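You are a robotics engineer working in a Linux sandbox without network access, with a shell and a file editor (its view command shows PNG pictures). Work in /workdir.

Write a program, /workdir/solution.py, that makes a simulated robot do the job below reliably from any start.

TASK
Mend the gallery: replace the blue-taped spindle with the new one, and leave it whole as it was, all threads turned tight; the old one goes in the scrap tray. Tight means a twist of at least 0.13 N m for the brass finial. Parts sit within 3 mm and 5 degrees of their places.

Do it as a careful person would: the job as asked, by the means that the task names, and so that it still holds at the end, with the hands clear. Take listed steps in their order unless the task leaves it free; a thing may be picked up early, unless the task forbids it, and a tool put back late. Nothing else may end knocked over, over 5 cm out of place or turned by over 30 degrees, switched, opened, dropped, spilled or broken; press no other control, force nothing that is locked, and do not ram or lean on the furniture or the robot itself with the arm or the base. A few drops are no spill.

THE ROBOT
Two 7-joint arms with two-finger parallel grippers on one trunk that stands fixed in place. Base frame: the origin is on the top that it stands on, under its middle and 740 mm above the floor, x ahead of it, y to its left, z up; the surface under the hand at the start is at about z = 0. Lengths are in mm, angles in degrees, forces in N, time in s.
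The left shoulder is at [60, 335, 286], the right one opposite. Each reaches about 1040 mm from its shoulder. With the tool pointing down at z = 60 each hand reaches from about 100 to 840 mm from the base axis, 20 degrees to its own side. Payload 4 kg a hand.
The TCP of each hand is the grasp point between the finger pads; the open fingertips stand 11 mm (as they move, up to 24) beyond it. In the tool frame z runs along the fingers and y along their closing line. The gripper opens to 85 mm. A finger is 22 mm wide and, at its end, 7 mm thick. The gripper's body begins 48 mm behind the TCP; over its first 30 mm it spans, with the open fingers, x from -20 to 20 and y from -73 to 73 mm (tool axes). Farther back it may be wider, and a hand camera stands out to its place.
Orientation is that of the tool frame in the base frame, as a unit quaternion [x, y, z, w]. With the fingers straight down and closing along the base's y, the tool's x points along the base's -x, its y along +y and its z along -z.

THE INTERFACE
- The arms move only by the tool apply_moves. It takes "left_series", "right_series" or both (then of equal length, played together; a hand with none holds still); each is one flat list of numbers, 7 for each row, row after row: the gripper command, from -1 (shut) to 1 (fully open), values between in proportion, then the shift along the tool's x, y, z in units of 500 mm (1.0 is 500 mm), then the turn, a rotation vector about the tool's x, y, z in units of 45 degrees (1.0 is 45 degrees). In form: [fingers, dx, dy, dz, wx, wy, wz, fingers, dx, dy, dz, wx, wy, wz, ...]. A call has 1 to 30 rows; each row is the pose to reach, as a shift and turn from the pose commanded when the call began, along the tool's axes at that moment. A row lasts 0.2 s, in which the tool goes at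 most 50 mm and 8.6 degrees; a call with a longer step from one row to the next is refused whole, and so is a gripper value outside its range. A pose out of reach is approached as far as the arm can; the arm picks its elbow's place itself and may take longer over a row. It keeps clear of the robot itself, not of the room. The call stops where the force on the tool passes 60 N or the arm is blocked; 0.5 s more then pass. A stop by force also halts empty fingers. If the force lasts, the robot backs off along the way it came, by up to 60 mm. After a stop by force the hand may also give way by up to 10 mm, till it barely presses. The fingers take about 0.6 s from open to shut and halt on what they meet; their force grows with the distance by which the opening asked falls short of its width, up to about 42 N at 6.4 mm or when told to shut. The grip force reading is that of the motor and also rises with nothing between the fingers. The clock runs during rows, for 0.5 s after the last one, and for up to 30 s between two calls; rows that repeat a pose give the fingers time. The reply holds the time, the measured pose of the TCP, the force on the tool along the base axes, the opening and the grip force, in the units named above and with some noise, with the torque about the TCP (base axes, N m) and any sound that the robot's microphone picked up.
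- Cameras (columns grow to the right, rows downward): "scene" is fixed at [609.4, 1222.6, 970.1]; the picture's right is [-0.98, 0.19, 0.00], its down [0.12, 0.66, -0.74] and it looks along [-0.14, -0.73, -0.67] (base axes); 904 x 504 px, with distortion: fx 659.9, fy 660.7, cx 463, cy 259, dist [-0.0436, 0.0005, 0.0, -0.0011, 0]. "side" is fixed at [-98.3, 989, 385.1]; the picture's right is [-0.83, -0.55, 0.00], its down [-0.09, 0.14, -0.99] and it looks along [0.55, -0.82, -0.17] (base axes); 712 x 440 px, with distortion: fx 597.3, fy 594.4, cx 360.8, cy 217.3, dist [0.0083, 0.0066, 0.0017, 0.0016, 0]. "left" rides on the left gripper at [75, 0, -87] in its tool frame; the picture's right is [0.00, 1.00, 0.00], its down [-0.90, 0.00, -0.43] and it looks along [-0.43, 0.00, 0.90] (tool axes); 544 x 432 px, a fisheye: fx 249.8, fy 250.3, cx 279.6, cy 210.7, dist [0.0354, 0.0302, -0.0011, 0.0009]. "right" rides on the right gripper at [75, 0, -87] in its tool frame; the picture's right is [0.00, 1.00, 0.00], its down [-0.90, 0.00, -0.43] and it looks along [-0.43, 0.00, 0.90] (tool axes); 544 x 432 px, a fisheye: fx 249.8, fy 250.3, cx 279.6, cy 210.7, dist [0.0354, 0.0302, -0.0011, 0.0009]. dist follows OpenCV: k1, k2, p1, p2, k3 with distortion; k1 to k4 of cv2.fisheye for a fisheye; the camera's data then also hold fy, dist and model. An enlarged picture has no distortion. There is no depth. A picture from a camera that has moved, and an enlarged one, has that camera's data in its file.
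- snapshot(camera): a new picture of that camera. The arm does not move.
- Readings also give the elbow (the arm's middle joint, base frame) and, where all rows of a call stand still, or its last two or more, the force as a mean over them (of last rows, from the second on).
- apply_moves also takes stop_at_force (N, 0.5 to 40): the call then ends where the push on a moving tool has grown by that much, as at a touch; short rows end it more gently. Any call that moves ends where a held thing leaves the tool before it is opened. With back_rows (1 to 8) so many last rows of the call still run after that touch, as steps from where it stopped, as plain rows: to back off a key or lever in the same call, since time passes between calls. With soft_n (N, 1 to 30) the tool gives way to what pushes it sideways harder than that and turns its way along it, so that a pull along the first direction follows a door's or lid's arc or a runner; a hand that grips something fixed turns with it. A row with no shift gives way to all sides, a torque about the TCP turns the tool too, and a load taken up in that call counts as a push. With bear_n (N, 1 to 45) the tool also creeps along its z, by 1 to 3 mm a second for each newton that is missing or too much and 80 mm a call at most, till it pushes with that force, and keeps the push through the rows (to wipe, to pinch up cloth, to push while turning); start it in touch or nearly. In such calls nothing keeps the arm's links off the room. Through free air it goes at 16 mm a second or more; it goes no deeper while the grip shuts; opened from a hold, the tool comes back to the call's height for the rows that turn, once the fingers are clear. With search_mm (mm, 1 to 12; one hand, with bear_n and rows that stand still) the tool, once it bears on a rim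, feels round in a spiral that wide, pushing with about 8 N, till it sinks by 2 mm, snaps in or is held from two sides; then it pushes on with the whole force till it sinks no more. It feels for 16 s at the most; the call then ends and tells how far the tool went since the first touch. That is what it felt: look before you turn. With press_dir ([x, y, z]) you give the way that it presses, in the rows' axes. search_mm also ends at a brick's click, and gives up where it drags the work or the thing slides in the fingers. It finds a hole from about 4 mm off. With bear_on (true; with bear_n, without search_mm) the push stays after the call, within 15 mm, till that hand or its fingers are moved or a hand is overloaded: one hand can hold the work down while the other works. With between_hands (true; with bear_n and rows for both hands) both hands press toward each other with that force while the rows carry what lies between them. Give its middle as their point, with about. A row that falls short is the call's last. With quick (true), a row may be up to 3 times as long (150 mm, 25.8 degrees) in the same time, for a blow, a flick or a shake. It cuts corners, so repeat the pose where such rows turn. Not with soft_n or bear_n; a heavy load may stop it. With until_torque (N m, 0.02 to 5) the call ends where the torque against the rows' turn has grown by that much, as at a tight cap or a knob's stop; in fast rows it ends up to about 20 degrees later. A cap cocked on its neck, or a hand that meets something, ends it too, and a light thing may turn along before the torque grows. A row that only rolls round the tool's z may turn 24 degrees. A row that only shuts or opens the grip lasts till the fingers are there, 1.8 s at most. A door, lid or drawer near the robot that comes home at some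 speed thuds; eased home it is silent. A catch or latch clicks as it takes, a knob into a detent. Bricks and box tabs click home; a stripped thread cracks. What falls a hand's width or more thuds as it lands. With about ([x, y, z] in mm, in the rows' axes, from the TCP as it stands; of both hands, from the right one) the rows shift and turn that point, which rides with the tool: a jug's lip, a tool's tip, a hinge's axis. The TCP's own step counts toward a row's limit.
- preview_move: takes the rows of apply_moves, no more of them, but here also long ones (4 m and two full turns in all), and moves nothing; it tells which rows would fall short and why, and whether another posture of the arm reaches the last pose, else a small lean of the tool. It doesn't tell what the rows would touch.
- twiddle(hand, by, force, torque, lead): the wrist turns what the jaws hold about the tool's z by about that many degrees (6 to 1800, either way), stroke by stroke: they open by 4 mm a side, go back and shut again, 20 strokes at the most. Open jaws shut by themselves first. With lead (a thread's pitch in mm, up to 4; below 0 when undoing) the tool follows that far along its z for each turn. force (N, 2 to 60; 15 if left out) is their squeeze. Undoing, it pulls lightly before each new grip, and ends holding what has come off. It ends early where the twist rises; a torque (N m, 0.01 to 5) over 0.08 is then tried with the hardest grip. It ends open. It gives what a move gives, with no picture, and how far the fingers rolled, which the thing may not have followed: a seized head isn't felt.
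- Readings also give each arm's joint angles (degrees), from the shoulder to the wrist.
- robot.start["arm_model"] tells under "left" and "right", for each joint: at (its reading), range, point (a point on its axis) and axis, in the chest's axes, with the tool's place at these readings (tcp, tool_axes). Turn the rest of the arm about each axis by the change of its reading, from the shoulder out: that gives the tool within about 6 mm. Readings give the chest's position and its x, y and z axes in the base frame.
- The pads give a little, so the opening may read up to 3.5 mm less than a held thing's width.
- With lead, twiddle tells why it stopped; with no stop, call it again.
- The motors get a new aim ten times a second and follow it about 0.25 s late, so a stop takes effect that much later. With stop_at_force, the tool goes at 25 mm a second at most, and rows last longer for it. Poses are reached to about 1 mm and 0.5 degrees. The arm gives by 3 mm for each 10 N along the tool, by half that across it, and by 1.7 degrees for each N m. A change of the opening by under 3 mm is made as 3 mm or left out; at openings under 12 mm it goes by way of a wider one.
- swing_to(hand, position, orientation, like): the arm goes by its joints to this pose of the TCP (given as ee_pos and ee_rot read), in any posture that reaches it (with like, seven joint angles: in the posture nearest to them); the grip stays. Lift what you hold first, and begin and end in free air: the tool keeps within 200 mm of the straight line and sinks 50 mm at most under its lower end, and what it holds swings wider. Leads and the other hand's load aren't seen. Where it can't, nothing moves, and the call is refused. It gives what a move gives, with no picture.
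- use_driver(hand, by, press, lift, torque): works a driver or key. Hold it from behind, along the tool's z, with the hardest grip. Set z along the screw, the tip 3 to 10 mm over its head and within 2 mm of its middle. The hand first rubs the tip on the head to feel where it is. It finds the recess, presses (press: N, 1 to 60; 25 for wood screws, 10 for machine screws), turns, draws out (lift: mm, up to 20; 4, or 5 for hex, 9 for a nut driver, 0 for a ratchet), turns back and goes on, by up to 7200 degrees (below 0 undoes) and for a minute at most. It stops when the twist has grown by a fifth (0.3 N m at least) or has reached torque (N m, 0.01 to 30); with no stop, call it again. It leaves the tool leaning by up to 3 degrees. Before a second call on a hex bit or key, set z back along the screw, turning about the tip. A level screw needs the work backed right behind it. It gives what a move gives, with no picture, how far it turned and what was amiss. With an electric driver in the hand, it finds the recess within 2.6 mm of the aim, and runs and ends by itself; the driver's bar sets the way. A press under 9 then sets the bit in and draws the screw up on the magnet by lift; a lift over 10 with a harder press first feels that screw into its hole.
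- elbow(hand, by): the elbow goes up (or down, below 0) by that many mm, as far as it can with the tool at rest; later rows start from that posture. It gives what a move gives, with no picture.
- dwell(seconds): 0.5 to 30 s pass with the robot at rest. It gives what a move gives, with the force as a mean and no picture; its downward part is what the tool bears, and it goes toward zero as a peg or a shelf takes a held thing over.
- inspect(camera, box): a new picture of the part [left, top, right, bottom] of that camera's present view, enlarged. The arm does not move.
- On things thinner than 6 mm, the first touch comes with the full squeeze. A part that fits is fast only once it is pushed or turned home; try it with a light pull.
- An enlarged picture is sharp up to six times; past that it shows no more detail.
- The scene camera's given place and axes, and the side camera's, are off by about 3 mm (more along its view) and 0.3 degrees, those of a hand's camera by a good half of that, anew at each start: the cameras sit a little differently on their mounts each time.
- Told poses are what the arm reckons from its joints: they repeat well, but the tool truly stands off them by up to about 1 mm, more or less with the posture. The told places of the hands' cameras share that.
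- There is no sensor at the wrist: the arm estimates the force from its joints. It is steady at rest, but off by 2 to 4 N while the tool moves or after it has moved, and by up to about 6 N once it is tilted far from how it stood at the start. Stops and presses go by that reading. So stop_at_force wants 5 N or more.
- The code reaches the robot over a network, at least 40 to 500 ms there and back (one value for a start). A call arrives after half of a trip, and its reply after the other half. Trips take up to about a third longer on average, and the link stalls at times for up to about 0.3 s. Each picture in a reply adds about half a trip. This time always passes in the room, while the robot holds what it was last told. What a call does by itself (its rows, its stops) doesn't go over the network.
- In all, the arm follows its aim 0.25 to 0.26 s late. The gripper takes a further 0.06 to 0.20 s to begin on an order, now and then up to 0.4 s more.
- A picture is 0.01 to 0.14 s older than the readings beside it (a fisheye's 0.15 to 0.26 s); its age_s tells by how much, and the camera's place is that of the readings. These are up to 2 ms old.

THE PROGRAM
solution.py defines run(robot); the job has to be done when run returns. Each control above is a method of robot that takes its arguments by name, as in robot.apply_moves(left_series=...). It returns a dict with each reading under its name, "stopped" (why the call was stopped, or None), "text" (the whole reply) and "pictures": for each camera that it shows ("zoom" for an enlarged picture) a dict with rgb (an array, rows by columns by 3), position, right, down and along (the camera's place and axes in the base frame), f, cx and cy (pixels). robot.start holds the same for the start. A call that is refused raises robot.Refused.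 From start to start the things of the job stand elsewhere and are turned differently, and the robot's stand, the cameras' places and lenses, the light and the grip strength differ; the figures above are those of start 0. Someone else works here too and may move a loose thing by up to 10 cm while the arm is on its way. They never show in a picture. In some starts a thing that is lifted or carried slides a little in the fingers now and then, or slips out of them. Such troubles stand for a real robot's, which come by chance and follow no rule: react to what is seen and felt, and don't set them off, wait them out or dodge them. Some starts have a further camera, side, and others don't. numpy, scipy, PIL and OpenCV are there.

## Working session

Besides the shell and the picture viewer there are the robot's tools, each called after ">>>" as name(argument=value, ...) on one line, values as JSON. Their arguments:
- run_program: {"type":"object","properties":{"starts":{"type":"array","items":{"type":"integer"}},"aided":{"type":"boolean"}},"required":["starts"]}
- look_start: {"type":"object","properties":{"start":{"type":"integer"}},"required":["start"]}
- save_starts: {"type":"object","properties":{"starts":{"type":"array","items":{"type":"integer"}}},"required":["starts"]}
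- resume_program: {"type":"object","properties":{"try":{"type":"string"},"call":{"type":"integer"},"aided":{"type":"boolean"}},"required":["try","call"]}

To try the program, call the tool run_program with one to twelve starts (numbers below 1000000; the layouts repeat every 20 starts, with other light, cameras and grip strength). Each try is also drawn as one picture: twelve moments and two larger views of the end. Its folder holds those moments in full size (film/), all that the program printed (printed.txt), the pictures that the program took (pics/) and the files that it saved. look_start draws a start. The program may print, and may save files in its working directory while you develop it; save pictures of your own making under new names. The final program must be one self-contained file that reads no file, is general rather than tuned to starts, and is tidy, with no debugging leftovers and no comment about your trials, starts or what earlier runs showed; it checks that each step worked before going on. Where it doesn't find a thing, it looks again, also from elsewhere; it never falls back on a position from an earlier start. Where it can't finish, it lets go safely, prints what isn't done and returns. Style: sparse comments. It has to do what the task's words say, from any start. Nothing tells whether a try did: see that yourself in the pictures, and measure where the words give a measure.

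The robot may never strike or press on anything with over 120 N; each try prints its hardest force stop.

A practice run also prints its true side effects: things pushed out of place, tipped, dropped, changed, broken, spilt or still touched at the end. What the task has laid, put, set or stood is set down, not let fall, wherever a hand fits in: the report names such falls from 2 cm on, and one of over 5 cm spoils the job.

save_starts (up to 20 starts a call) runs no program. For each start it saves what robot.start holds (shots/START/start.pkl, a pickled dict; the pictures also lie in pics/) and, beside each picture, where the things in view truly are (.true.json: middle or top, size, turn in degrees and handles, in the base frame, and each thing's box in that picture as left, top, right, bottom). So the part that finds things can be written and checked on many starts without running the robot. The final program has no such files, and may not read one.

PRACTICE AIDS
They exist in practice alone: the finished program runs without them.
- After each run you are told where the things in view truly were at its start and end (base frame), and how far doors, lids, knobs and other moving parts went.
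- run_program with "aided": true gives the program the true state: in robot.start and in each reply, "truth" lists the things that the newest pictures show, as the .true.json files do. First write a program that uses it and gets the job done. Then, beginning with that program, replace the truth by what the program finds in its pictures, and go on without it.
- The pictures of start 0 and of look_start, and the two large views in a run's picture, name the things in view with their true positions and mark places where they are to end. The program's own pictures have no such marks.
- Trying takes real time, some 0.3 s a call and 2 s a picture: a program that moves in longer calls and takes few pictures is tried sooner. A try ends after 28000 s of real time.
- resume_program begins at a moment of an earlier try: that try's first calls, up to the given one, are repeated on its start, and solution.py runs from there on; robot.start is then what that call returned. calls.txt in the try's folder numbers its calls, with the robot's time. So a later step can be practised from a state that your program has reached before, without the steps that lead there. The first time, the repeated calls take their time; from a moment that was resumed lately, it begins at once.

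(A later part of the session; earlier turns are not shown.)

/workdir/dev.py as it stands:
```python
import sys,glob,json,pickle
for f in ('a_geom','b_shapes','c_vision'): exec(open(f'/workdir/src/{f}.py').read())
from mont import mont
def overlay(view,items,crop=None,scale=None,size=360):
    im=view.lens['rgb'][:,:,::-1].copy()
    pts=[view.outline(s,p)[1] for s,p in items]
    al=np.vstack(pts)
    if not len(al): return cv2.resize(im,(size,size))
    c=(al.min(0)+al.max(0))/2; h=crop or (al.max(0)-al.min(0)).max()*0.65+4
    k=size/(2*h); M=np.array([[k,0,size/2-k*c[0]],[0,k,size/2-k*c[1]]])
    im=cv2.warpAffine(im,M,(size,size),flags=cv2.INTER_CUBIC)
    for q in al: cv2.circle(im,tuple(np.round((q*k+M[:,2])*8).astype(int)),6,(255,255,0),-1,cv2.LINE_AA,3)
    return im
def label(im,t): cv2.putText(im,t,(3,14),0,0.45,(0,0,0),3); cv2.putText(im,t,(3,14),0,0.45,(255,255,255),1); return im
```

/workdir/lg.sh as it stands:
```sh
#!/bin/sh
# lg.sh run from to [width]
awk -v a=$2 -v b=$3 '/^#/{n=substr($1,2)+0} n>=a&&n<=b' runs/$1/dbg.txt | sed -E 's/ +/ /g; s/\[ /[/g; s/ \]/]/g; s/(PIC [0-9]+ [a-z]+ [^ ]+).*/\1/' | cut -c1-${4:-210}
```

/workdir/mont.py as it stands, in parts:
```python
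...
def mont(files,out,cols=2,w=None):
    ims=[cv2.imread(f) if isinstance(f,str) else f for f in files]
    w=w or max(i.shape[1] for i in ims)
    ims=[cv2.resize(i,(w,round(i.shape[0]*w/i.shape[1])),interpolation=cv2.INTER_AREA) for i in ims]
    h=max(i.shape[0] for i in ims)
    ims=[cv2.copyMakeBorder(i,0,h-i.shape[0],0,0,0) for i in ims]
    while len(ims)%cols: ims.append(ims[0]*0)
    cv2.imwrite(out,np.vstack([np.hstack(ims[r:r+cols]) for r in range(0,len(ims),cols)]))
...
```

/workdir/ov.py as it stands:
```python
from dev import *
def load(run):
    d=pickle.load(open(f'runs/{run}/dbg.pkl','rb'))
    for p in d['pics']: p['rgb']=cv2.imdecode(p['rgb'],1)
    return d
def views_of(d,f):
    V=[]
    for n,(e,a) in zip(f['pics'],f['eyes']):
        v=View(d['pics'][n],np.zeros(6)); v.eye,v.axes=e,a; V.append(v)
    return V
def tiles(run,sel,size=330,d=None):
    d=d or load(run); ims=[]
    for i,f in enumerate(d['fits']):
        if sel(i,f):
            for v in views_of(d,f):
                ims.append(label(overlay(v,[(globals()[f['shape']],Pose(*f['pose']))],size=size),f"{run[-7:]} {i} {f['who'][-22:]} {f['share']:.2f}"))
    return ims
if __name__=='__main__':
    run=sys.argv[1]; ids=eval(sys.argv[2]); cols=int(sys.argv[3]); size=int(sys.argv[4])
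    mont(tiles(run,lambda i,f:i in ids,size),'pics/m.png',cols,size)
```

```bash
cd /workdir && ./lg.sh 022_start25 245 320 230
```

```text
#245 PIC 63 snapshot search_bench
#246 PREVIEW every row is in reach
#247 592.8 pick_up/reach_in [334.3 191.6 214.8] e [-0.1 -0.3 -0.2] yaw -90.0 [0.1 8.] F [-2.8, 1.1, -2.3] Mz -0.2 w 38.4 0.0 j [32 10 -1 115 8 60 52] 
#249 603.5 pick_up/reach_in/feel [334.7 191.9 32.9] e [0.3 -0. -0.] yaw -90.0 [0.1 8.] F [-0.3, 0.0, -0.7] Mz -0.18 w 38.4 0.0 j [36 33 4 129 12 23 46] 
#250 604.6 pick_up/reach_in/settle [334.9 191.8 33.] e [0.5 -0.1 0.1] yaw -90.0 [0.1 8.] F [0.0, -0.1, -0.6] Mz -0.17 w 38.4 0.0 j [36 33 4 129 12 23 46] 
#251 605.7 pick_up/take/grip [334.9 191.8 33.] e [0.5 -0.1 0.1] yaw -90.0 [0.1 8.] F [-0.5, 0.3, -0.6] Mz -0.18 w 25.6 37.8 j [36 33 4 129 12 23 46] 
#252 PIC 64 inspect pick_up/take
 FIT 105 pick_up/take FINIAL [334.75 193.15 0.] d [0.32 0.26 0.] rot [0. 0. -0.] share 0.79
#253 609.0 place_finial [382.7 253.3 225.4] e [0. 0. 0.] yaw -38.0 [-6.3 4.8] F [-1.2, -0.4, -0.5] Mz -0.13 w 0.0 26.4 j [26 14 13 107 0 66 24] stopped in row 12 (left hand): the held thing left the tool; the commanded pose is now
#254 610.3 back_off/grip [382.7 253.1 225.3] e [0. -0.2 -0.1] yaw -38.1 [-6.3 4.8] F [-1.4, -0.5, -0.8] Mz -0.14 w 12.0 0.1 j [26 14 13 107 0 66 24] 
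#255 611.4 back_off [382.7 253.1 225.4] e [0. -0.2 0.] yaw -38.1 [-6.3 4.8] F [-1.5, -0.5, -0.8] Mz -0.14 w 12.0 0.0 j [26 14 13 107 0 66 24] 
FAILED bring far finial | the far finial slipped out of the fingers | t 611.4 #255
#256 613.7 measure_on_post [410.2 290.7 216.5] e [-0.3 0.3 -0.5] yaw -87.2 [0. -0.2] F [-2.4, 1.8, -0.6] Mz -0.08 w 85.2 0.2 j [12 12 7 111 -2 57 83] 
#257 PIC 65 inspect measure_on_post
#258 618.9 measure_on_post [410.6 290.9 217.] e [0.1 0.5 0.] yaw 72.8 [-0.1 -0.1] F [-0.8, 0.7, -0.2] Mz -0.09 w 85.2 0.0 j [33 13 32 112 -8 58 -69] 
#259 PIC 66 inspect measure_on_post
 FIT 106 measure_on_post FINIAL [416.43 286.12 135.84] d [5.89 -4.29 0.84] rot [0. 0. 0.] share 0.13
 FIT 107 measure_on_post FINIAL [404.07 295.26 137.68] d [-6.47 4.85 -0.32] rot [0. 0. 0.] share 0.12
 FIT 108 measure_on_post FINIAL [403.64 295.26 137.9] d [-6.9 4.86 -3.1] rot [0. 0. 0.] share 0.12
#260 620.5 back_off/grip [410.6 290.7 216.9] e [0.1 0.3 -0.1] yaw 72.6 [-0.1 -0.1] F [-1.0, 0.7, -0.2] Mz -0.09 w 85.2 0.0 j [33 13 32 112 -8 58 -69] 
#261 621.6 back_off [410.5 290.7 216.9] e [-0. 0.3 -0.1] yaw 72.6 [-0.1 -0.1] F [-0.9, 0.7, -0.1] Mz -0.09 w 85.2 0.1 j [33 13 32 112 -8 58 -69] 
FAILED measure_on_post far finial | the far finial is not where it should be | t 621.6 #261
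#262 623.3 search_bench [381.4 254.9 259.6] e [-0.5 0.3 -0.4] yaw 66.2 [0.1 0.1] F [-1.3, 1.0, -0.8] Mz -0.12 w 85.2 0.1 j [39 6 29 110 -3 65 -75] 
#263 PIC 67 snapshot search_bench
#264 628.5 search_bench [381.7 254.7 259.5] e [-0.2 0.1 -0.5] yaw -94.0 [0.3 -0.2] F [-1.4, 0.9, -1.6] Mz -0.09 w 85.2 0.1 j [24 6 13 110 -2 64 83] 
#265 PIC 68 snapshot search_bench
#266 631.6 search_bench [384.5 62.6 215.8] e [0.5 0.6 0.8] yaw -120.1 [0.1 -0.2] F [-2.4, 0.2, -1.0] Mz -0.15 w 85.2 0.1 j [42 20 4 99 -2 60 83] 
#267 PIC 69 inspect search_bench
#268 636.8 search_bench [384.3 62.5 215.6] e [0.3 0.5 0.6] yaw 40.1 [-0.1 -0.] F [-0.7, 1.3, -2.3] Mz -0.07 w 85.2 0.0 j [68 23 40 100 -17 63 -63] 
#269 PIC 70 inspect search_bench
 FIT 109 search_bench FINIAL [379.8 56.69 0.] d [-4.2 -5.31 0.] rot [0. 0. 8.7] share 0.30
 FIT 110 search_bench FINIAL [369.18 52.24 11.] d [5.1 -9.76 0.] rot [0. -0. 0.12] share 0.25
 FIT 111 search_bench FINIAL [358.57 44.27 11.] d [-8.18 -7.78 0.] rot [-0. -0. 2.03] share 0.30
 FIT 112 search_bench FINIAL [365.56 37.31 11.] d [-8.48 -7.44 0.] rot [0. 0. -5.81] share 0.29
 FIT 113 search_bench FINIAL [382.93 32.56 11.] d [-1.07 -9.52 0.] rot [0. 0. 4.9] share 0.30
 FIT 114 search_bench FINIAL [393.52 35.13 11.] d [-0.44 -9.62 0.] rot [-0. 0. -1.66] share 0.36
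 FIT 115 search_bench FINIAL [402.95 44.47 11.] d [1.7 -7.57 0.] rot [0. 0. -1.51] share 0.42
 FIT 116 search_bench FINIAL [406.77 53.36 11.] d [2.85 -8.64 0.] rot [0. 0. -11.14] share 0.69
 FIT 117 search_bench FINIAL [404.03 70.21 11.] d [2.78 -1.75 0.] rot [0. -0. -3.54] share 0.33
 FIT 118 search_bench FINIAL [393.73 80.94 11.] d [-0.23 1.69 0.] rot [0. -0. -0.04] share 0.28
 FIT 119 search_bench FINIAL [382.65 84.57 11.] d [-1.35 2.65 0.] rot [-0. -0. -4.73] share 0.30
 FIT 120 search_bench FINIAL [381.15 72.93 11.] d [7.1 -6.32 0.] rot [0. 0. -1.88] share 0.20
 FIT 121 search_bench FINIAL [371.58 65.03 11.] d [4.83 -6.93 0.] rot [0. 0. -3.43] share 0.21
#270 PIC 71 snapshot search_bench
#271 PREVIEW left hand would fall short: row 13, 14, 18, 19 (row 13: joint 6, 7 at its end (1 is at the shoulder); short by 1.0 mm and 16.0 degrees; another posture of the a
#272 PREVIEW left hand would fall short: row 12 (row 12: joint 6, 7 at its end (1 is at the shoulder); short by 1.0 mm and 6.0 degrees; another posture of the arm reaches th
#273 PREVIEW every row is in reach
#274 642.9 pick_up/reach_in [376.6 59.8 215.4] e [0.2 0.5 0.4] yaw -11.1 [19.3 -3.9] F [-1.6, -0.2, 0.0] Mz -0.19 w 38.4 0.0 j [79 12 36 118 8 36 -40] 
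#276 654.5 pick_up/reach_in/feel [376.5 59. 27.4] e [0.1 -0.3 0.1] yaw -11.0 [19.5 -3.8] F [-1.9, -1.2, 0.6] Mz 0.05 w 38.4 0.0 j [65 38 21 130 -2 -2 -36] 
#277 655.6 pick_up/reach_in/settle [376.5 58.9 27.8] e [0.1 -0.4 0.5] yaw -11.1 [19.3 -3.9] F [-1.8, -1.3, 0.4] Mz 0.04 w 38.4 0.0 j [65 38 21 130 -2 -2 -36] 
#278 656.7 pick_up/take/grip [376.4 58.9 27.7] e [-0. -0.4 0.4] yaw -11.0 [19.5 -3.8] F [-2.0, -1.2, 0.5] Mz 0.04 w 25.6 38.1 j [65 38 21 130 -2 -2 -36] 
#279 PIC 72 inspect pick_up/take
 FIT 122 pick_up/take FINIAL [406.56 52.19 11.] d [-0.21 -1.17 0.] rot [-0. 0. -0.01] share 0.77
#280 658.9 back_off [376.1 59.6 148.5] e [0. 0. 0.] yaw -11.1 [19.3 -3.9] F [-2.2, -0.2, -0.7] Mz -0.06 w 0.0 27.1 j [75 20 32 124 2 22 -37] stopped in row 7 (left hand): the held thing left the tool; the commanded pose is now the
FAILED bring far finial | the far finial is held askew | t 658.9 #280
#281 662.8 measure_on_post [410.1 291. 216.9] e [-0.4 0.6 -0.1] yaw -87.1 [-0.1 0.1] F [-1.1, -0.1, -1.6] Mz -0.02 w 85.2 0.1 j [17 12 13 111 -3 57 84] 
#282 PIC 73 inspect measure_on_post
#283 668.0 measure_on_post [410.2 290.6 217.2] e [-0.3 0.2 0.2] yaw 73.0 [0.1 0.1] F [-1.0, -0.1, -1.2] Mz -0.04 w 85.2 0.1 j [38 13 39 112 -10 58 -68] 
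#284 PIC 74 inspect measure_on_post
 FIT 123 measure_on_post FINIAL [416.26 286.19 136.1] d [5.72 -4.22 1.1] rot [0. 0. 0.] share 0.11
 FIT 124 measure_on_post FINIAL [405.38 295.42 137.85] d [-5.16 5.01 -0.15] rot [0. 0. 0.] share 0.10
 FIT 125 measure_on_post FINIAL [403.24 295.34 138.12] d [-7.3 4.93 -2.88] rot [0. 0. 0.] share 0.11
#285 669.6 back_off/grip [410.2 290.7 217.2] e [-0.3 0.3 0.2] yaw 73.0 [0.1 0.1] F [-1.0, -0.1, -1.3] Mz -0.03 w 85.2 0.1 j [38 13 39 112 -10 58 -68] 
#286 670.8 back_off [410.2 290.7 217.2] e [-0.3 0.3 0.2] yaw 73.0 [0.1 0.1] F [-0.8, -0.1, -1.1] Mz -0.03 w 85.2 0.0 j [38 13 39 112 -10 58 -68] 
FAILED measure_on_post far finial | the far finial is not where it should be | t 670.8 #286
#287 673.4 search_bench [387.5 56.3 260.3] e [-0.2 -0.2 0.3] yaw 39.8 [-0.1 0.3] F [-2.4, 2.1, -1.4] Mz -0.07 w 85.2 0.0 j [58 19 24 93 -8 69 -71] 
#288 PIC 75 snapshot search_bench
#289 678.6 search_bench [387.7 56.7 260.4] e [-0. 0.2 0.4] yaw -120.3 [0. 0.2] F [-1.8, -0.3, -1.5] Mz -0.1 w 85.2 0.0 j [34 19 -7 93 2 69 78] 
#290 PIC 76 snapshot search_bench
#291 680.3 search_bench [363.8 62.2 215.2] e [-0.2 0.2 0.2] yaw -121.4 [-0.1 0.1] F [-1.4, 0.5, 0.4] Mz -0.1 w 85.2 0.0 j [35 19 -8 102 3 60 77] 
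#292 PIC 77 inspect search_bench
#293 685.5 search_bench [363.9 62.1 214.5] e [-0.1 0.1 -0.5] yaw 38.5 [0. -0.1] F [-1.8, 0.3, -1.1] Mz -0.06 w 85.2 0.0 j [61 19 26 103 -10 60 -70] 
#294 PIC 78 inspect search_bench
 FIT 126 search_bench FINIAL [365.21 62.51 0.] d [1.21 0.51 0.] rot [0. 0. -8.97] share 0.20
 FIT 127 search_bench FINIAL [351.88 59.95 11.] d [7.8 -2.05 0.] rot [-0. -0. -0.36] share 0.27
 FIT 128 search_bench FINIAL [339.23 50.06 11.] d [-7.52 -1.98 0.] rot [-0. -0. -3.98] share 0.31
 FIT 129 search_bench FINIAL [348.36 39.71 11.] d [-5.68 -5.04 0.] rot [0. 0. -3.85] share 0.34
 FIT 130 search_bench FINIAL [361.77 35.6 11.] d [-2.23 -6.48 0.] rot [-0. 0. -2.5] share 0.32
 FIT 131 search_bench FINIAL [373.79 37.77 11.] d [-0.17 -6.98 0.] rot [-0. -0. -4.49] share 0.27
 FIT 132 search_bench FINIAL [385.83 49.27 11.] d [4.58 -2.77 0.] rot [-0. 0. 2.11] share 0.41
 FIT 133 search_bench FINIAL [388.89 62.6 11.] d [4.98 0.6 0.] rot [-0. -0. 1.91] share 0.81
 FIT 134 search_bench FINIAL [384.66 76.12 11.] d [3.41 4.16 0.] rot [-0. 0. 2.91] share 0.39
 FIT 135 search_bench FINIAL [378.32 82.99 11.] d [4.37 3.74 0.] rot [-0. -0. -6.34] share 0.32
 FIT 136 search_bench FINIAL [364.68 87.62 11.] d [0.68 5.71 0.] rot [-0. -0. -4.04] share 0.35
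 FIT 137 search_bench FINIAL [350.32 84.69 11.] d [-3.72 5.44 0.] rot [0. -0. -1.69] share 0.33
 FIT 138 search_bench FINIAL [339.02 73.18 11.] d [-7.73 1.22 0.] rot [-0. -0. 4.44] share 0.28
#295 PIC 79 snapshot search_bench
#296 PREVIEW left hand would fall short: row 13, 14, 16, 17, 18 (row 13: joint 6, 7 at its end (1 is at the shoulder); short by 1.0 mm and 15.0 degrees; another posture of t
#297 PREVIEW every row is in reach
#298 694.7 pick_up/reach_in [363.2 61.4 214.9] e [0.2 -0.3 -0.1] yaw -178.1 [0. -0.2] F [-0.9, 0.4, -2.0] Mz 0.05 w 38.4 0.1 j [27 20 -19 102 7 60 130] 
#300 705.7 pick_up/reach_in/feel [363.2 62. 25.1] e [0.2 0.3 0.1] yaw -178.1 [0. -0.2] F [-1.7, 0.7, 0.4] Mz -0.08 w 38.0 0.2 j [33 39 -12 114 16 28 122] 
#301 706.8 pick_up/reach_in/settle [363.3 61.9 25.2] e [0.3 0.2 0.2] yaw -178.1 [0. -0.2] F [-1.7, 0.8, 0.3] Mz -0.08 w 38.0 0.2 j [33 39 -12 114 16 28 122] 
#302 707.9 pick_up/take/grip [363.3 61.9 25.2] e [0.3 0.2 0.2] yaw -178.1 [0. -0.2] F [-1.7, 0.8, 0.4] Mz -0.08 w 25.6 37.8 j [33 39 -12 114 16 28 122] 
#303 PIC 80 inspect pick_up/take
 FIT 139 pick_up/take FINIAL [388.18 62.3 11.] d [-0.72 -0.29 0.] rot [0. 0. 0.31] share 0.66
#304 711.2 back_off [363.2 61.8 217.6] e [0.2 0.1 0.4] yaw -178.1 [0. -0.2] F [-0.5, -0.3, -1.2] Mz 0.0 w 25.6 37.6 j [26 20 -20 101 7 60 129] 
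FAILED bring far finial | the far finial is held askew | t 711.2 #304
#305 717.0 park/reserve_spot [278.3 200.2 259.5] e [-0.6 0.3 -0.5] yaw 0.5 [0. -0.2] F [-1.5, -1.3, -1.4] Mz -0.09 w 25.6 37.8 j [26 -4 -4 120 0 64 -30] 
#306 PIC 81 snapshot park/reserve_spot
#307 721.4 park/hover [327.9 94.1 69.8] e [-0.9 0.1 -0.3] yaw -89.6 [0.1 0.2] F [-2.2, 0.2, -1.7] Mz -0.1 w 25.6 37.8 j [35 30 -8 122 9 29 40] 
#308 PIC 82 inspect park/check_load
 FIT 140 park/check_load FINIAL [327.45 120.46 54.44] d [-0.68 1.42 -1.27] rot [0.25 0. -0.01] share 0.82
 FIT 141 park/check_load FINIAL [327.44 120.91 54.22] d [-0.68 0.95 -3.26] rot [-2.55 -0.02 -0.01] share 0.82
 FIT 142 park/check_load FINIAL [327.45 120.36 54.48] d [-0.69 2.36 0.48] rot [4.01 0.03 -0.] share 0.83
 FIT 143 park/check_load FINIAL [327.44 121.23 54.06] d [-0.67 0.12 -6.19] rot [-7.74 -0.05 -0.02] share 0.85
 FIT 144 park/check_load FINIAL [327.46 119.94 54.71] d [-0.7 3.73 3.12] rot [9.05 0.06 0.04] share 0.90
 MOVED True [-24.9 -0.4 14.2] slant 83.9 hold [-25.8 0.3 15.2]
#309 723.2 park [328.3 93.8 70.] e [-0.5 -0.2 -0.1] yaw -89.5 [0.1 1.2] F [-1.6, 0.1, -0.9] Mz -0.14 w 25.6 38.0 j [36 30 -8 121 9 31 39] 
#310 726.6 park/set_down/feel [328.5 94.3 25.1] e [-0.3 0.3 -0.] yaw -89.5 [0.1 1.2] F [-1.1, 0.9, -0.3] Mz -0.01 w 25.6 37.9 j [38 36 -6 122 11 23 37] stopped in row 14 (left hand): the force on the tool changed by as much as was
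#311 727.8 park/set_down/let_go/grip [329. 93.8 24.9] e [0.2 -0.2 -0.2] yaw -89.5 [0.1 1.2] F [-1.0, 0.3, -1.6] Mz -0.05 w 38.4 0.1 j [38 36 -6 122 11 23 37] 
#312 729.3 park/set_down/let_go [329. 93. 70.5] e [0.2 -0.1 0.4] yaw -89.5 [0.1 1.2] F [-1.1, 0.5, -2.3] Mz -0.06 w 38.4 0.0 j [36 30 -8 121 10 31 38] 
#313 732.2 measure_on_post [410.3 291. 216.2] e [-0.2 0.6 -0.8] yaw -87.2 [-0.1 -0.1] F [-2.0, -0.1, -0.3] Mz -0.02 w 85.2 0.0 j [4 12 -2 111 0 57 81] 
#314 PIC 83 inspect measure_on_post
#315 737.4 measure_on_post [409.8 290.6 216.8] e [-0.7 0.2 -0.2] yaw 72.9 [-0.2 0.] F [-1.3, 1.4, -1.1] Mz -0.05 w 85.2 0.0 j [26 12 24 111 -6 58 -72] 
#316 PIC 84 inspect measure_on_post
 FIT 145 measure_on_post FINIAL [416.07 285.98 136.62] d [5.53 -4.42 1.62] rot [0. 0. 0.] share 0.12
 FIT 146 measure_on_post FINIAL [403.87 295.49 138.01] d [-6.67 5.08 0.01] rot [0. 0. 0.] share 0.13
 FIT 147 measure_on_post FINIAL [403.82 295.48 138.09] d [-6.72 5.08 -2.91] rot [0. 0. 0.] share 0.12
#317 738.9 back_off/grip [409.9 290.6 216.8] e [-0.6 0.2 -0.2] yaw 72.8 [-0.2 0.] F [-1.2, 1.4, -1.1] Mz -0.04 w 85.2 0.1 j [26 12 24 111 -6 58 -72] 
#318 740.0 back_off [409.9 290.6 216.8] e [-0.6 0.2 -0.2] yaw 72.8 [-0.2 0.] F [-1.2, 1.3, -1.1] Mz -0.05 w 85.2 0.0 j [26 12 24 111 -6 58 -72] 
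FAILED measure_on_post far finial | the far finial is not where it should be | t 740.0 #318
#319 742.7 search_bench [328. 101.2 259.4] e [-0.3 -0.3 -0.6] yaw 39.3 [0.1 0.1] F [-1.8, 2.0, -0.2] Mz -0.12 w 85.2 0.0 j [46 9 7 106 -1 65 -79] 
#320 PIC 85 snapshot search_bench
```

```bash
cd /workdir && python3 -c "
import pickle
s=pickle.load(open('shots/0/start.pkl','rb'))
m=s['arm_model']['left']
for k,v in m.items(): print(k,v)
"; ./lg.sh 022_start4 272 330 200 | grep -v -E "^ FIT"; ./lg.sh 022_start25 326 332 330 | grep PREV
```

```text
at [-1.06, 8.99, 25.84, 81.15, -3.87, 90.69, -153.42]
range [[-175.0, 175.0], [-126.0, 126.0], [-175.0, 175.0], [2.0, 145.0], [-175.0, 175.0], [-117.0, 117.0], [-175.0, 175.0]]
point [[60.0, 330.0, -128.3], [59.9, 335.4, 0.0], [92.7, 342.4, 207.8], [128.4, 337.3, 415.2], [317.7, 424.8, 417.5], [412.5, 472.0, 418.8], [412.7, 472.0, 251.4]]
axis [[0.0, 0.0, -1.0], [-0.0184, 0.9998, 0.0], [0.1563, 0.0029, 0.9877], [-0.447, 0.8919, 0.0681], [0.8943, 0.4472, 0.013], [-0.4472, 0.8944, 0.0007], [0.0006, 0.0011, -1.0]]
slides [False, False, False, False, False, False, False]
tcp [412.7, 472.2, 109.3]
tool_axes [[-1.0, 0.0002, -0.0006], [0.0002, 1.0, 0.0011], [0.0006, 0.0011, -1.0]]
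#272 677.2 pick_up/reach_in [384.1 192.4 215.2] e [0.1 0. 0.2] yaw -90.2 [0.1 8.] F [-0.5, -0.7, 1.4] Mz 0.14 w 38.4 0.1 j [41 15 15 109 4 61 62] 
#274 688.1 pick_up/reach_in/feel [384.3 191.9 33.] e [0.3 -0.5 0.1] yaw -90.2 [0.1 8.] F [-1.4, -0.2, 0.9] Mz 0.05 w 38.4 0.1 j [38 36 12 121 0 27 63] 
#275 689.3 pick_up/reach_in/settle [384.1 192. 32.8] e [0.1 -0.4 -0.1] yaw -90.2 [0.1 8.] F [-1.4, 0.1, 1.0] Mz 0.07 w 38.4 0.2 j [38 36 12 121 0 27 63] 
#276 690.6 pick_up/take/grip [384. 192. 32.9] e [-0. -0.4 -0.] yaw -90.2 [0.1 8.] F [-1.7, 0.0, 1.3] Mz 0.06 w 25.1 44.2 j [38 36 12 121 0 27 63] 
#277 PIC 74 inspect pick_up/take
INJECT far place_finial (60, -120, 70)
#278 695.4 place_finial [411.8 165.1 102.9] e [0. 0. 0.] yaw -90.9 [-0.4 -41.5] F [-1.7, -0.6, 2.8] Mz 0.29 w 25.1 44.9 j [-19 40 -13 123 -60 45 153] stopped in row 17 (left hand): the force on the to
#278 695.4 place_finial [411.8 165.1 102.9] e [0. 0. 0.] yaw -90.9 [-0.4 -41.5] F [-1.7, -0.6, 2.8] Mz 0.29 w 25.1 44.9 j [-19 40 -13 123 -60 45 153] stopped in row 17 (left hand): the force on the to
#279 697.6 back_off [411.1 167.9 221.3] e [-0.7 2.8 0.1] yaw -90.4 [0.1 -42.3] F [-2.2, -0.6, -0.4] Mz 0.22 w 25.1 44.7 j [-20 23 -12 119 -51 60 134] 
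FAILED bring far finial | stopped in row 17 (left hand): the force on the tool passed its limit at 62 N (the readings are from after the stop); the commanded pose is now the me | t 697.6 #279
#280 702.4 park/reserve_spot [329.7 203.9 259.] e [-0.7 2.7 -1.] yaw 0.3 [-0.1 -1.4] F [-0.5, 0.4, 0.4] Mz 0.12 w 25.1 45.2 j [-22 4 -48 113 2 63 -27] 
#281 PIC 75 snapshot park/reserve_spot
#282 707.3 park/hover [379.1 98.3 79.] e [-0.1 -1.4 1.1] yaw -89.3 [0.1 7.] F [-1.8, 1.5, 0.7] Mz 0.15 w 25.1 45.0 j [7 45 -51 109 47 56 6] 
#283 PIC 76 inspect park/check_load
 MOVED True [3.2 -0.6 32.8] slant -12.1 hold [3. -0.8 34.]
#284 709.3 park [379.6 98.1 78.6] e [0.4 -1.6 0.7] yaw -89.3 [0.1 11.] F [-0.5, -0.1, 0.9] Mz 0.26 w 25.1 45.0 j [11 46 -49 106 47 60 6] 
#285 712.9 park/set_down/feel [379.7 97.8 33.4] e [0.5 -1.9 -0.] yaw -89.3 [-0.1 10.8] F [-2.0, 0.5, 2.7] Mz 0.2 w 25.1 45.2 j [14 50 -45 108 51 55 2] stopped in row 13 (left hand): the force on the t
#286 714.1 park/set_down/let_go/grip [379.8 97.8 33.3] e [0.6 -1.9 -0.1] yaw -89.3 [-0.1 10.8] F [-1.6, 0.4, 2.1] Mz 0.21 w 38.0 0.0 j [14 50 -45 108 51 55 2] 
#287 716.0 park/set_down/let_go [380.3 89.2 77.4] e [1.1 -1. 0.] yaw -89.3 [0.1 10.8] F [-1.3, 0.7, -0.8] Mz 0.06 w 38.0 0.0 j [13 46 -48 105 46 60 6] 
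#288 718.4 straighten/swing [379. 95. 350.5] e [-0.2 4.8 0.5] yaw -89.3 [0. 10.7] F [-1.9, 0.1, 0.1] Mz 0.03 w 38.0 0.1 j [5 27 -61 78 28 98 26] 
#289 SWING 722.1 [-4.1, 2.5, -2.8, 95.0, -0.1, 82.5, 1.2] None
#290 724.9 measure_on_post [462.3 291.5 216.6] e [-0. 0.2 -0.4] yaw 73.7 [-0.1 0.1] F [-1.4, 0.9, 1.2] Mz 0.19 w 85.1 0.1 j [10 18 6 102 -2 60 -77] 
#291 PIC 77 inspect measure_on_post
#292 730.5 measure_on_post [462.3 291.1 216.9] e [-0. -0.2 -0.1] yaw -86.2 [0.1 0.4] F [-1.0, 0.6, 0.8] Mz 0.17 w 85.1 0.1 j [-14 21 -26 101 11 60 70] 
#293 PIC 78 inspect measure_on_post
#294 732.5 back_off/grip [462.3 291.2 216.9] e [-0. -0.1 -0.1] yaw -86.1 [0.1 0.4] F [-1.0, 0.5, 0.8] Mz 0.17 w 85.1 0.2 j [-14 21 -26 101 11 60 70] 
#295 733.8 back_off [462.2 291.2 216.8] e [-0.1 -0.1 -0.2] yaw -86.1 [0.1 0.4] F [-1.1, 0.6, 0.8] Mz 0.15 w 85.1 0.1 j [-14 21 -26 101 11 60 70] 
FAILED measure_on_post far finial | the far finial is not where it should be | t 733.8 #295
#296 736.4 search_bench [380.4 102.1 258.6] e [-0.8 0.3 -1.4] yaw -116.2 [0.1 0.2] F [-1.7, 1.1, 0.8] Mz 0.12 w 85.1 0.0 j [6 18 -38 98 13 68 68] 
#297 PIC 79 snapshot search_bench
#298 741.9 search_bench [380.9 102.2 258.7] e [-0.3 0.4 -1.3] yaw 43.9 [0.1 0.4] F [-0.9, -0.2, 0.7] Mz 0.13 w 85.1 0.1 j [30 15 -8 98 2 67 -82] 
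#299 PIC 80 snapshot search_bench
#300 744.0 search_bench [379.4 102.6 213.3] e [-0.6 0.6 -1.7] yaw 43.8 [-0.1 0.5] F [-0.9, 0.8, 1.9] Mz 0.28 w 85.1 0.1 j [30 18 -7 104 3 59 -82] 
#301 PIC 81 inspect search_bench
#302 749.5 search_bench [380.2 102.5 213.6] e [0.2 0.5 -1.4] yaw -116.2 [0.2 0.1] F [-1.9, 0.5, 1.7] Mz 0.12 w 85.1 0.1 j [3 23 -44 103 19 61 62] 
#303 PIC 82 inspect search_bench
#304 PIC 83 snapshot search_bench
#305 PREVIEW every row is in reach
#306 755.9 pick_up/reach_in [380.8 100.3 214.1] e [0.1 0.5 -0.9] yaw -90.0 [0.1 8.3] F [-1.7, 0.4, 0.9] Mz 0.02 w 37.6 0.0 j [16 25 -34 98 21 68 32] 
#308 766.8 pick_up/reach_in/feel [380.5 100.8 31.6] e [-0.2 1. -1.3] yaw -90.2 [0.1 8.3] F [-1.3, 0.8, 0.8] Mz 0.24 w 37.6 0.0 j [24 42 -24 110 35 41 18] 
#309 768.0 pick_up/reach_in/settle [380.7 100.8 31.6] e [0. 1. -1.3] yaw -90.2 [0.1 8.3] F [-1.2, 0.7, 1.0] Mz 0.23 w 37.6 0.1 j [24 42 -24 110 35 41 18] 
#310 769.6 pick_up/reach_in/settle [380.1 101. 31.9] e [-0.6 1.2 -1.] yaw -90.2 [0. 7.9] F [-0.6, 0.2, 1.1] Mz 0.22 w 37.6 0.1 j [24 42 -24 111 35 41 19] 
#311 771.3 pick_up/reach_in/settle [380.6 100.1 32.5] e [-0.1 0.3 -0.4] yaw -90.2 [0. 7.9] F [-0.6, 0.7, 0.9] Mz 0.25 w 37.6 0.0 j [24 42 -24 111 34 41 19] 
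#312 772.8 pick_up/take/grip [380.4 100.1 32.3] e [-0.3 0.3 -0.6] yaw -90.2 [0. 7.9] F [-0.5, 0.6, 0.9] Mz 0.24 w 25.1 45.2 j [24 42 -24 111 34 41 19] 
#313 PIC 84 inspect pick_up/take
#314 777.6 place_finial [462.9 291.1 212.8] e [-0. 0.4 -0.5] yaw -6.4 [-8. 0.9] F [-2.2, 0.0, 0.7] Mz 0.2 w 25.1 44.8 j [-3 25 -12 94 5 70 -4] 
#315 PIC 85 inspect place_finial/seat/measure_stud
#316 PIC 86 inspect place_finial/seat/check_load
 MOVED False [3.8 -0.5 32.1] slant -7.9 hold [3.8 -0.5 32.1]
#317 780.3 place_finial/seat/settle [462.5 289.8 179.2] e [-0.4 -0.2 -0.1] yaw -6.6 [-8. 0.9] F [-1.6, 0.7, 0.7] Mz 0.13 w 25.1 45.1 j [-3 27 -12 97 6 64 -5] 
#318 781.9 place_finial/seat/settle [463.2 289.7 179.4] e [0.3 -0.3 0.1] yaw -6.1 [-8.1 0.9] F [-2.3, 0.1, -0.2] Mz 0.28 w 25.1 44.1 j [-3 27 -12 97 6 64 -5] 
#319 783.5 place_finial/seat/feel [463.2 289.6 173.5] e [0.3 -0.4 -0.] yaw -6.1 [-8.1 0.9] F [-2.4, 0.3, 0.8] Mz 0.23 w 25.1 44.5 j [-3 28 -12 98 6 63 -5] stopped in row 3 (left hand): the force on th
#320 784.9 place_finial/seat/let_go/grip [463.2 289.6 173.5] e [0.3 -0.4 -0.] yaw -6.1 [-8.1 0.9] F [-2.1, 0.0, 0.6] Mz 0.23 w 38.0 0.1 j [-2 28 -12 98 6 63 -5] 
#321 786.8 place_finial/seat/let_go [468.9 289.7 218.4] e [-0.2 0.4 0.3] yaw -6.1 [-8.1 0.9] F [-1.1, 0.8, -0.8] Mz 0.15 w 38.0 0.0 j [-3 25 -12 92 5 71 -4] 
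#322 790.0 measure_on_post [462.6 291.2 216.4] e [0.3 -0.1 -0.6] yaw -86.2 [-0. 0.3] F [-1.5, 0.4, 1.6] Mz 0.16 w 85.1 0.0 j [-17 22 -30 101 12 61 68] 
#323 PIC 87 inspect measure_on_post
#324 795.5 measure_on_post [462.1 291.3 217.4] e [-0.2 0. 0.4] yaw 73.7 [-0.1 0.2] F [-0.4, 1.3, 0.7] Mz 0.14 w 85.1 0.1 j [9 18 5 102 -2 60 -78] 
#325 PIC 88 inspect measure_on_post
#326 797.6 screw_down/measure_on_post [462.2 291.4 217.3] e [-0.1 0.1 0.3] yaw 73.7 [-0.1 0.2] F [-0.4, 1.4, 0.8] Mz 0.16 w 85.1 0.0 j [9 18 5 102 -2 60 -78] 
#327 PIC 89 inspect screw_down/measure_on_post
#328 803.2 screw_down/measure_on_post [462.2 290.9 217.1] e [-0.1 -0.4 0.1] yaw -86.0 [0.2 0.1] F [-1.3, -0.2, 0.6] Mz 0.26 w 85.1 0.0 j [-17 21 -30 101 12 60 69] 
#329 PIC 90 inspect screw_down/measure_on_post
#330 810.4 screw_down/turn_finial/reach_in [463. 291. 217.1] e [-0. 0.3 0.1] yaw 128.9 [0. 0.1] F [-1.1, 1.0, 1.7] Mz 0.11 w 37.6 0.0 j [16 18 14 102 -5 60 -129] 
#328 PREVIEW every row is in reach
```

```bash
cd /workdir && ./lg.sh 022_start6 160 237 150 | grep -v -E "PIC" | head -70
```

```text
#160 415.3 scrap/find_tray/grip [548.3 328.1 261.1] e [0. 0.2 1.1] yaw 89.9 [0.2 -46.8] F [0.0, 1.3, 0.9] Mz -0.25 w 0.0 26.0 j [-16 42 20 80 -55 99 -
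#161 417.5 scrap/find_tray [326.2 300.2 220.6] e [-0.2 0.3 0.6] yaw 89.9 [0.2 -46.8] F [-1.2, 2.2, 2.0] Mz 0.03 w 0.0 26.2 j [-22 26 24 123 -44 85 -16
#162 418.3 scrap/find_tray/grip [326.4 300.2 220.6] e [-0. 0.3 0.6] yaw 89.8 [0.1 -46.8] F [-1.3, 2.4, 1.8] Mz 0.03 w 0.0 26.5 j [-22 26 24 123 -44 85
#162 418.3 scrap/find_tray [326.4 300.2 220.6] e [-0. 0.3 0.6] yaw 89.8 [0.1 -46.8] F [-1.3, 2.4, 1.8] Mz 0.03 w 0.0 26.5 j [-22 26 24 123 -44 85 -16]
#163 419.2 back_off/grip [326.4 300.2 220.5] e [-0. 0.3 0.5] yaw 89.9 [0.2 -46.8] F [-1.4, 2.2, 1.8] Mz 0.04 w 11.9 0.1 j [-22 26 24 123 -44 85 -16] 
#164 420.2 back_off [327.1 300.4 227.6] e [0.7 0.5 0.4] yaw 89.9 [0.2 -46.8] F [0.4, 1.6, 0.8] Mz -0.29 w 11.9 0.1 j [-22 26 24 123 -43 86 -17] 
FAILED bring old spindle | the old spindle slipped out of the fingers | t 420.2 #164
#165 423.0 see_scrapped/find_tray [562.9 256.6 331.2] e [-0.2 -1.3 1.2] yaw 89.8 [0.2 -0.] F [0.1, 0.3, -0.9] Mz -0.07 w 84.8 0.1 j [19 28 19 67 -8 87
#168 424.0 back_off/grip [563.3 257.7 330.8] e [0.2 -0.2 0.8] yaw 89.9 [0.2 -0.] F [-0.2, 0.4, -1.0] Mz -0.05 w 84.8 0.0 j [19 28 19 67 -9 87 -91] 
#169 425.0 back_off [563.2 257.7 330.9] e [0.1 -0.2 0.9] yaw 89.9 [0.2 -0.] F [-0.1, 0.4, -0.9] Mz -0.05 w 84.8 0.0 j [19 28 19 67 -9 87 -91] 
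FAILED see_scrapped old spindle | the old spindle is not in the tray | t 425.0 #169
#170 427.1 search_bench [326.3 288.4 259.9] e [0. 0. -0.1] yaw 70.0 [0.3 -0.1] F [1.1, 1.0, 0.4] Mz -0.13 w 84.8 0.0 j [23 -2 14 118 1 64 -80] 
#172 432.0 search_bench [327. 288.2 260.3] e [0.7 -0.2 0.3] yaw -89.9 [0.2 0.] F [-1.2, 1.7, -0.1] Mz -0.17 w 84.8 0.0 j [26 -2 16 118 1 64 80] 
#174 434.5 search_bench [262. 119.6 214.3] e [0. -0.4 -0.7] yaw -126.8 [0. 0.] F [0.2, 3.4, 0.3] Mz -0.16 w 84.8 0.1 j [43 5 -3 120 0 55 81] 
#176 439.3 search_bench [262.2 120.1 214.8] e [0.2 0.1 -0.2] yaw 33.4 [-0. 0.1] F [-0.1, 2.3, 0.7] Mz -0.01 w 84.8 0.1 j [57 5 12 121 -1 55 -78] 
 FIT 68 search_bench SPINDLE [312.55 120.71 7.8] d [-2.44 1.78 0.] rot [0. -0. 1.04] share 0.18
#178 441.5 search_bench [434.5 142. 215.2] e [0.5 0. 0.2] yaw 52.7 [-0.2 0.1] F [-1.0, 1.1, 0.3] Mz -0.15 w 84.8 0.0 j [43 21 22 100 -9 61 -70] 
#180 446.4 search_bench [434.1 141.6 215.2] e [0.1 -0.4 0.2] yaw -107.1 [0.2 0.1] F [0.2, 1.6, 1.2] Mz -0.26 w 84.8 0.1 j [18 21 -12 99 5 60 76] 
 FIT 69 search_bench SPINDLE [484.75 138.15 7.8] d [-2.24 -2.79 0.] rot [-0. 0. 0.92] share 0.19
#182 448.5 search_bench [524.6 312.8 215.5] e [0.6 0.8 0.5] yaw -83.0 [0. -0.] F [-0.1, -0.1, 0.5] Mz -0.18 w 84.8 0.1 j [0 26 -3 90 2 64 80] 
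#184 453.4 search_bench [524.2 312. 216.3] e [0.2 0. 1.3] yaw 77.2 [0.2 -0.] F [-0.9, 1.0, 0.9] Mz -0.22 w 84.8 0.1 j [25 28 35 92 -17 66 -64] 
 FIT 70 search_bench SPINDLE [571.24 279.77 7.8] d [4.24 -1.25 0.] rot [0. 0. 0.39] share 0.43
#186 456.2 search_bench [347.9 177.9 260.] e [-0.1 -0.5 0.] yaw 51.6 [0.4 0.3] F [-0.3, 1.6, 1.2] Mz -0.27 w 84.8 0.1 j [50 5 24 110 -2 64 -77] 
#188 461.1 search_bench [347.6 178.5 259.8] e [-0.4 0.1 -0.2] yaw -108.7 [0.3 0.] F [0.0, 1.7, -0.1] Mz -0.2 w 84.8 0.0 j [36 5 9 110 -1 64 82] 
#190 463.3 search_bench [460.3 256.5 215.4] e [0.3 0.5 0.4] yaw -91.1 [0. 0.] F [0.2, 2.0, 0.9] Mz -0.08 w 84.8 0.0 j [26 19 22 102 -8 60 89] 
#192 468.2 search_bench [459.9 256.2 215.9] e [-0.1 0.2 0.9] yaw 68.9 [0.2 0.1] F [-0.5, 2.3, 1.5] Mz -0.1 w 84.8 0.0 j [54 27 62 103 -26 65 -52] 
 FIT 71 search_bench SPINDLE [407.22 255.33 7.8] d [0.22 -0.67 0.] rot [0. 0. 0.5] share 0.25
#194 470.6 search_bench [262. 122.1 214.8] e [0. 0.1 -0.2] yaw 33.7 [0.1 0.1] F [0.9, 2.0, 1.1] Mz -0.12 w 84.8 0.0 j [96 5 55 122 -5 55 -72] 
#196 475.5 search_bench [262.1 122.4 214.4] e [0.1 0.4 -0.6] yaw -126.7 [0.4 0.1] F [-0.6, 1.5, 0.0] Mz -0.19 w 84.8 0.0 j [80 4 36 122 -3 55 85] 
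 FIT 72 search_bench SPINDLE [312.46 120.86 7.8] d [-2.53 -0.07 0.] rot [0. 0. 1.18] share 0.16
#198 477.6 search_bench [436.6 121.8 214.5] e [0.6 -0.2 -0.5] yaw -109.7 [0.2 0.3] F [-0.4, 1.4, 0.2] Mz -0.13 w 84.8 0.1 j [61 26 46 99 -20 64 101] 
#200 482.5 search_bench [436.4 121.6 215.4] e [0.4 -0.4 0.4] yaw 50.3 [0.4 0.3] F [-0.6, 0.1, 0.7] Mz -0.12 w 84.8 0.0 j [78 46 87 99 -46 81 -33] 
 FIT 73 search_bench SPINDLE [379.11 119.62 7.8] d [-3.89 -2.38 0.] rot [0. 0. 0.24] share 0.17
#202 485.5 search_bench [348.3 348.6 260.2] e [-0. 0.2 0.2] yaw 82.6 [0. 0.2] F [-0.7, 1.2, 1.2] Mz -0.2 w 84.8 0.1 j [71 33 111 117 -31 78 -32] 
#204 490.3 search_bench [348.8 348.1 259.9] e [0.5 -0.3 -0.1] yaw -77.4 [0.3 -0.1] F [-0.5, 0.7, 0.0] Mz -0.09 w 84.8 0.0 j [101 3 111 117 -4 64 89] 
#206 492.4 search_bench [238.7 321.7 215.2] e [0.7 -0.3 0.2] yaw -84.3 [0.3 -0.2] F [-1.4, 0.9, 1.9] Mz -0.25 w 84.8 0.0 j [116 23 139 136 -17 62 118]
#208 497.3 search_bench [238.5 322. 215.1] e [0.5 0. 0.1] yaw 75.8 [-0. 0.4] F [-0.6, 0.5, 0.5] Mz -0.11 w 84.8 0.1 j [65 59 141 136 -33 95 13] 
 FIT 74 search_bench SPINDLE [192.18 311.83 7.8] d [7.18 -10.17 0.] rot [0. 0. 1.6] share 0.20
#210 499.4 search_bench [305.5 143.6 214.8] e [-0.5 -0.4 -0.2] yaw 42.2 [0.1 0.1] F [-0.5, 2.1, -0.5] Mz -0.29 w 84.8 0.0 j [92 62 121 119 -50 100 -4]
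#212 504.2 search_bench [306.4 144.3 215.3] e [0.4 0.3 0.3] yaw -117.7 [0.2 0.1] F [0.0, 0.9, -0.3] Mz -0.2 w 84.8 0.1 j [105 23 90 120 -26 63 115] 
 FIT 75 search_bench SPINDLE [245.73 151.92 7.8] d [-7.27 7.92 0.] rot [0. 0. -0.25] share 0.13
#214 506.7 search_bench [526.4 312.5 215.7] e [0.4 0.5 0.7] yaw -82.8 [0.2 0.] F [-0.6, 2.3, 0.7] Mz -0.13 w 84.8 0.0 j [44 41 73 92 -40 77 118] 
#216 511.6 search_bench [526.2 311.7 215.8] e [0.2 -0.3 0.8] yaw 77.2 [0.2 0.3] F [-0.7, 2.4, 0.4] Mz -0.15 w 84.8 0.1 j [46 61 101 92 -60 98 -26] 
 FIT 76 search_bench SPINDLE [571.44 279.12 7.8] d [2.44 -1.9 0.] rot [0. 0. 0.42] share 0.45
#218 513.5 search_bench [548.2 247.2 260.7] e [0.1 -0.7 0.7] yaw 69.9 [0.1 0.3] F [-0.2, 1.6, 2.2] Mz -0.07 w 84.8 0.0 j [50 56 97 81 -57 101 -34] 
#220 518.4 search_bench [548. 248.8 260.8] e [-0.1 0.9 0.8] yaw -90.2 [0.2 -0.] F [-0.3, 2.1, -0.2] Mz -0.22 w 84.8 0.0 j [44 37 63 81 -33 82 109] 
#222 520.9 search_bench [425.9 403.8 215.7] e [-0.1 -0.2 0.7] yaw -69.4 [0.3 -0.2] F [0.4, 1.3, 0.4] Mz -0.19 w 84.8 0.0 j [40 27 74 109 -29 65 114] 
#224 525.8 search_bench [426.5 404.1 215.8] e [0.5 0.1 0.8] yaw 90.4 [-0.1 0.2] F [-0.4, 2.9, 0.2] Mz -0.12 w 84.8 0.2 j [41 59 110 109 -54 96 -15] 
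 FIT 77 search_bench SPINDLE [377.16 405.65 7.8] d [4.16 1.65 0.] rot [0. 0. 0.62] share 0.08
#226 527.8 search_bench [526.5 311. 216.3] e [0.5 -1. 1.3] yaw 77.2 [0.3 0.4] F [-1.7, 2.3, 0.6] Mz -0.25 w 84.8 0.0 j [46 61 101 92 -60 98 -26] 
#228 532.7 search_bench [526.6 312.6 216.1] e [0.6 0.6 1.1] yaw -82.9 [0.3 -0.1] F [-1.0, 1.9, 0.2] Mz -0.19 w 84.8 0.0 j [42 39 68 92 -37 75 115] 
 FIT 78 search_bench SPINDLE [571.59 280.18 7.8] d [2.59 -0.84 0.] rot [0. 0. 0.5] share 0.39
#230 534.9 search_bench [435.9 118.2 215.] e [-0.1 0.2 0.] yaw -110.0 [0.2 0.3] F [-0.1, 2.4, 0.8] Mz -0.16 w 84.8 0.1 j [72 33 66 99 -32 70 112] 
#232 539.9 search_bench [435.9 117.9 214.7] e [-0.1 -0.1 -0.3] yaw 50.2 [0.2 0.2] F [-0.5, 1.9, -0.5] Mz -0.2 w 84.8 0.0 j [77 58 102 99 -57 95 -24] 
 FIT 79 search_bench SPINDLE [387.27 115.14 7.8] d [4. 2.47 0.] rot [0. -0. 0.11] share 0.11
#234 544.0 pull_old [326.4 345.4 154.8] e [0.1 0.5 0.2] yaw 89.7 [0. -46.9] F [-0.3, 1.7, 1.4] Mz -0.1 w 28.4 0.0 j [-10 48 54 121 -49 98 9] 
 FIT 80 pull_old SPINDLE [325.32 288.1 23.] d [-0.88 -0.31 0.] rot [0. 0. 0.] share 0.15
#236 545.2 back_off/grip [326.5 345.4 154.8] e [0.2 0.5 0.2] yaw 89.6 [-0.1 -46.8] F [-0.4, 1.6, 1.3] Mz -0.09 w 40.3 0.0 j [-9 48 54 121 -49 98 9] 
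#237 546.8 back_off [325.8 344.5 228.] e [-0.5 -0.4 0.8] yaw 89.6 [-0. -46.8] F [-0.4, 0.9, 0.7] Mz -0.21 w 40.3 0.1 j [-6 37 57 118 -44 103 -1] 
FAILED bring old spindle | the old spindle is not where it should be | t 546.8 #237
```

```bash
cd /workdir && python3 -c "
from ov import *
ims=tiles('022_start6',lambda i,f:i in (70,),400)
d=load('022_start0')
for i,f in enumerate(d['fits']):
    if 'search' in f['who'] and i<85: print(i,f['shape'],f['pose'][0].round(),f['share'])
mont(ims,'pics/m.png',2,400)
"; ls runs/022_start0/film
```

```text
74 SPINDLE [214. 242.   8.] 0.1614100185528757
75 SPINDLE [485. 234.   8.] 0.14022140221402213
76 SPINDLE [474. 283.   8.] 0.10018552875695733
77 SPINDLE [187. 357.   8.] 0.2154696132596685
78 SPINDLE [207. 220.   8.] 0.1488970588235294
79 SPINDLE [379. 220.   8.] 0.16326530612244897
80 SPINDLE [316. 213.   8.] 0.10382513661202186
81 SPINDLE [370. 509.   8.] 0.15769944341372913
82 SPINDLE [196. 509.   8.] 0.12686567164179105
83 SPINDLE [379. 219.   8.] 0.17375231053604437
84 SPINDLE [503. 509.   8.] 0.13051470588235295
00_0s.png
01_42s.png
02_92s.png
03_149s.png
04_216s.png
05_322s.png
06_498s.png
07_687s.png
08_897s.png
09_1051s.png
10_1230s.png
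11_1431s.png
```

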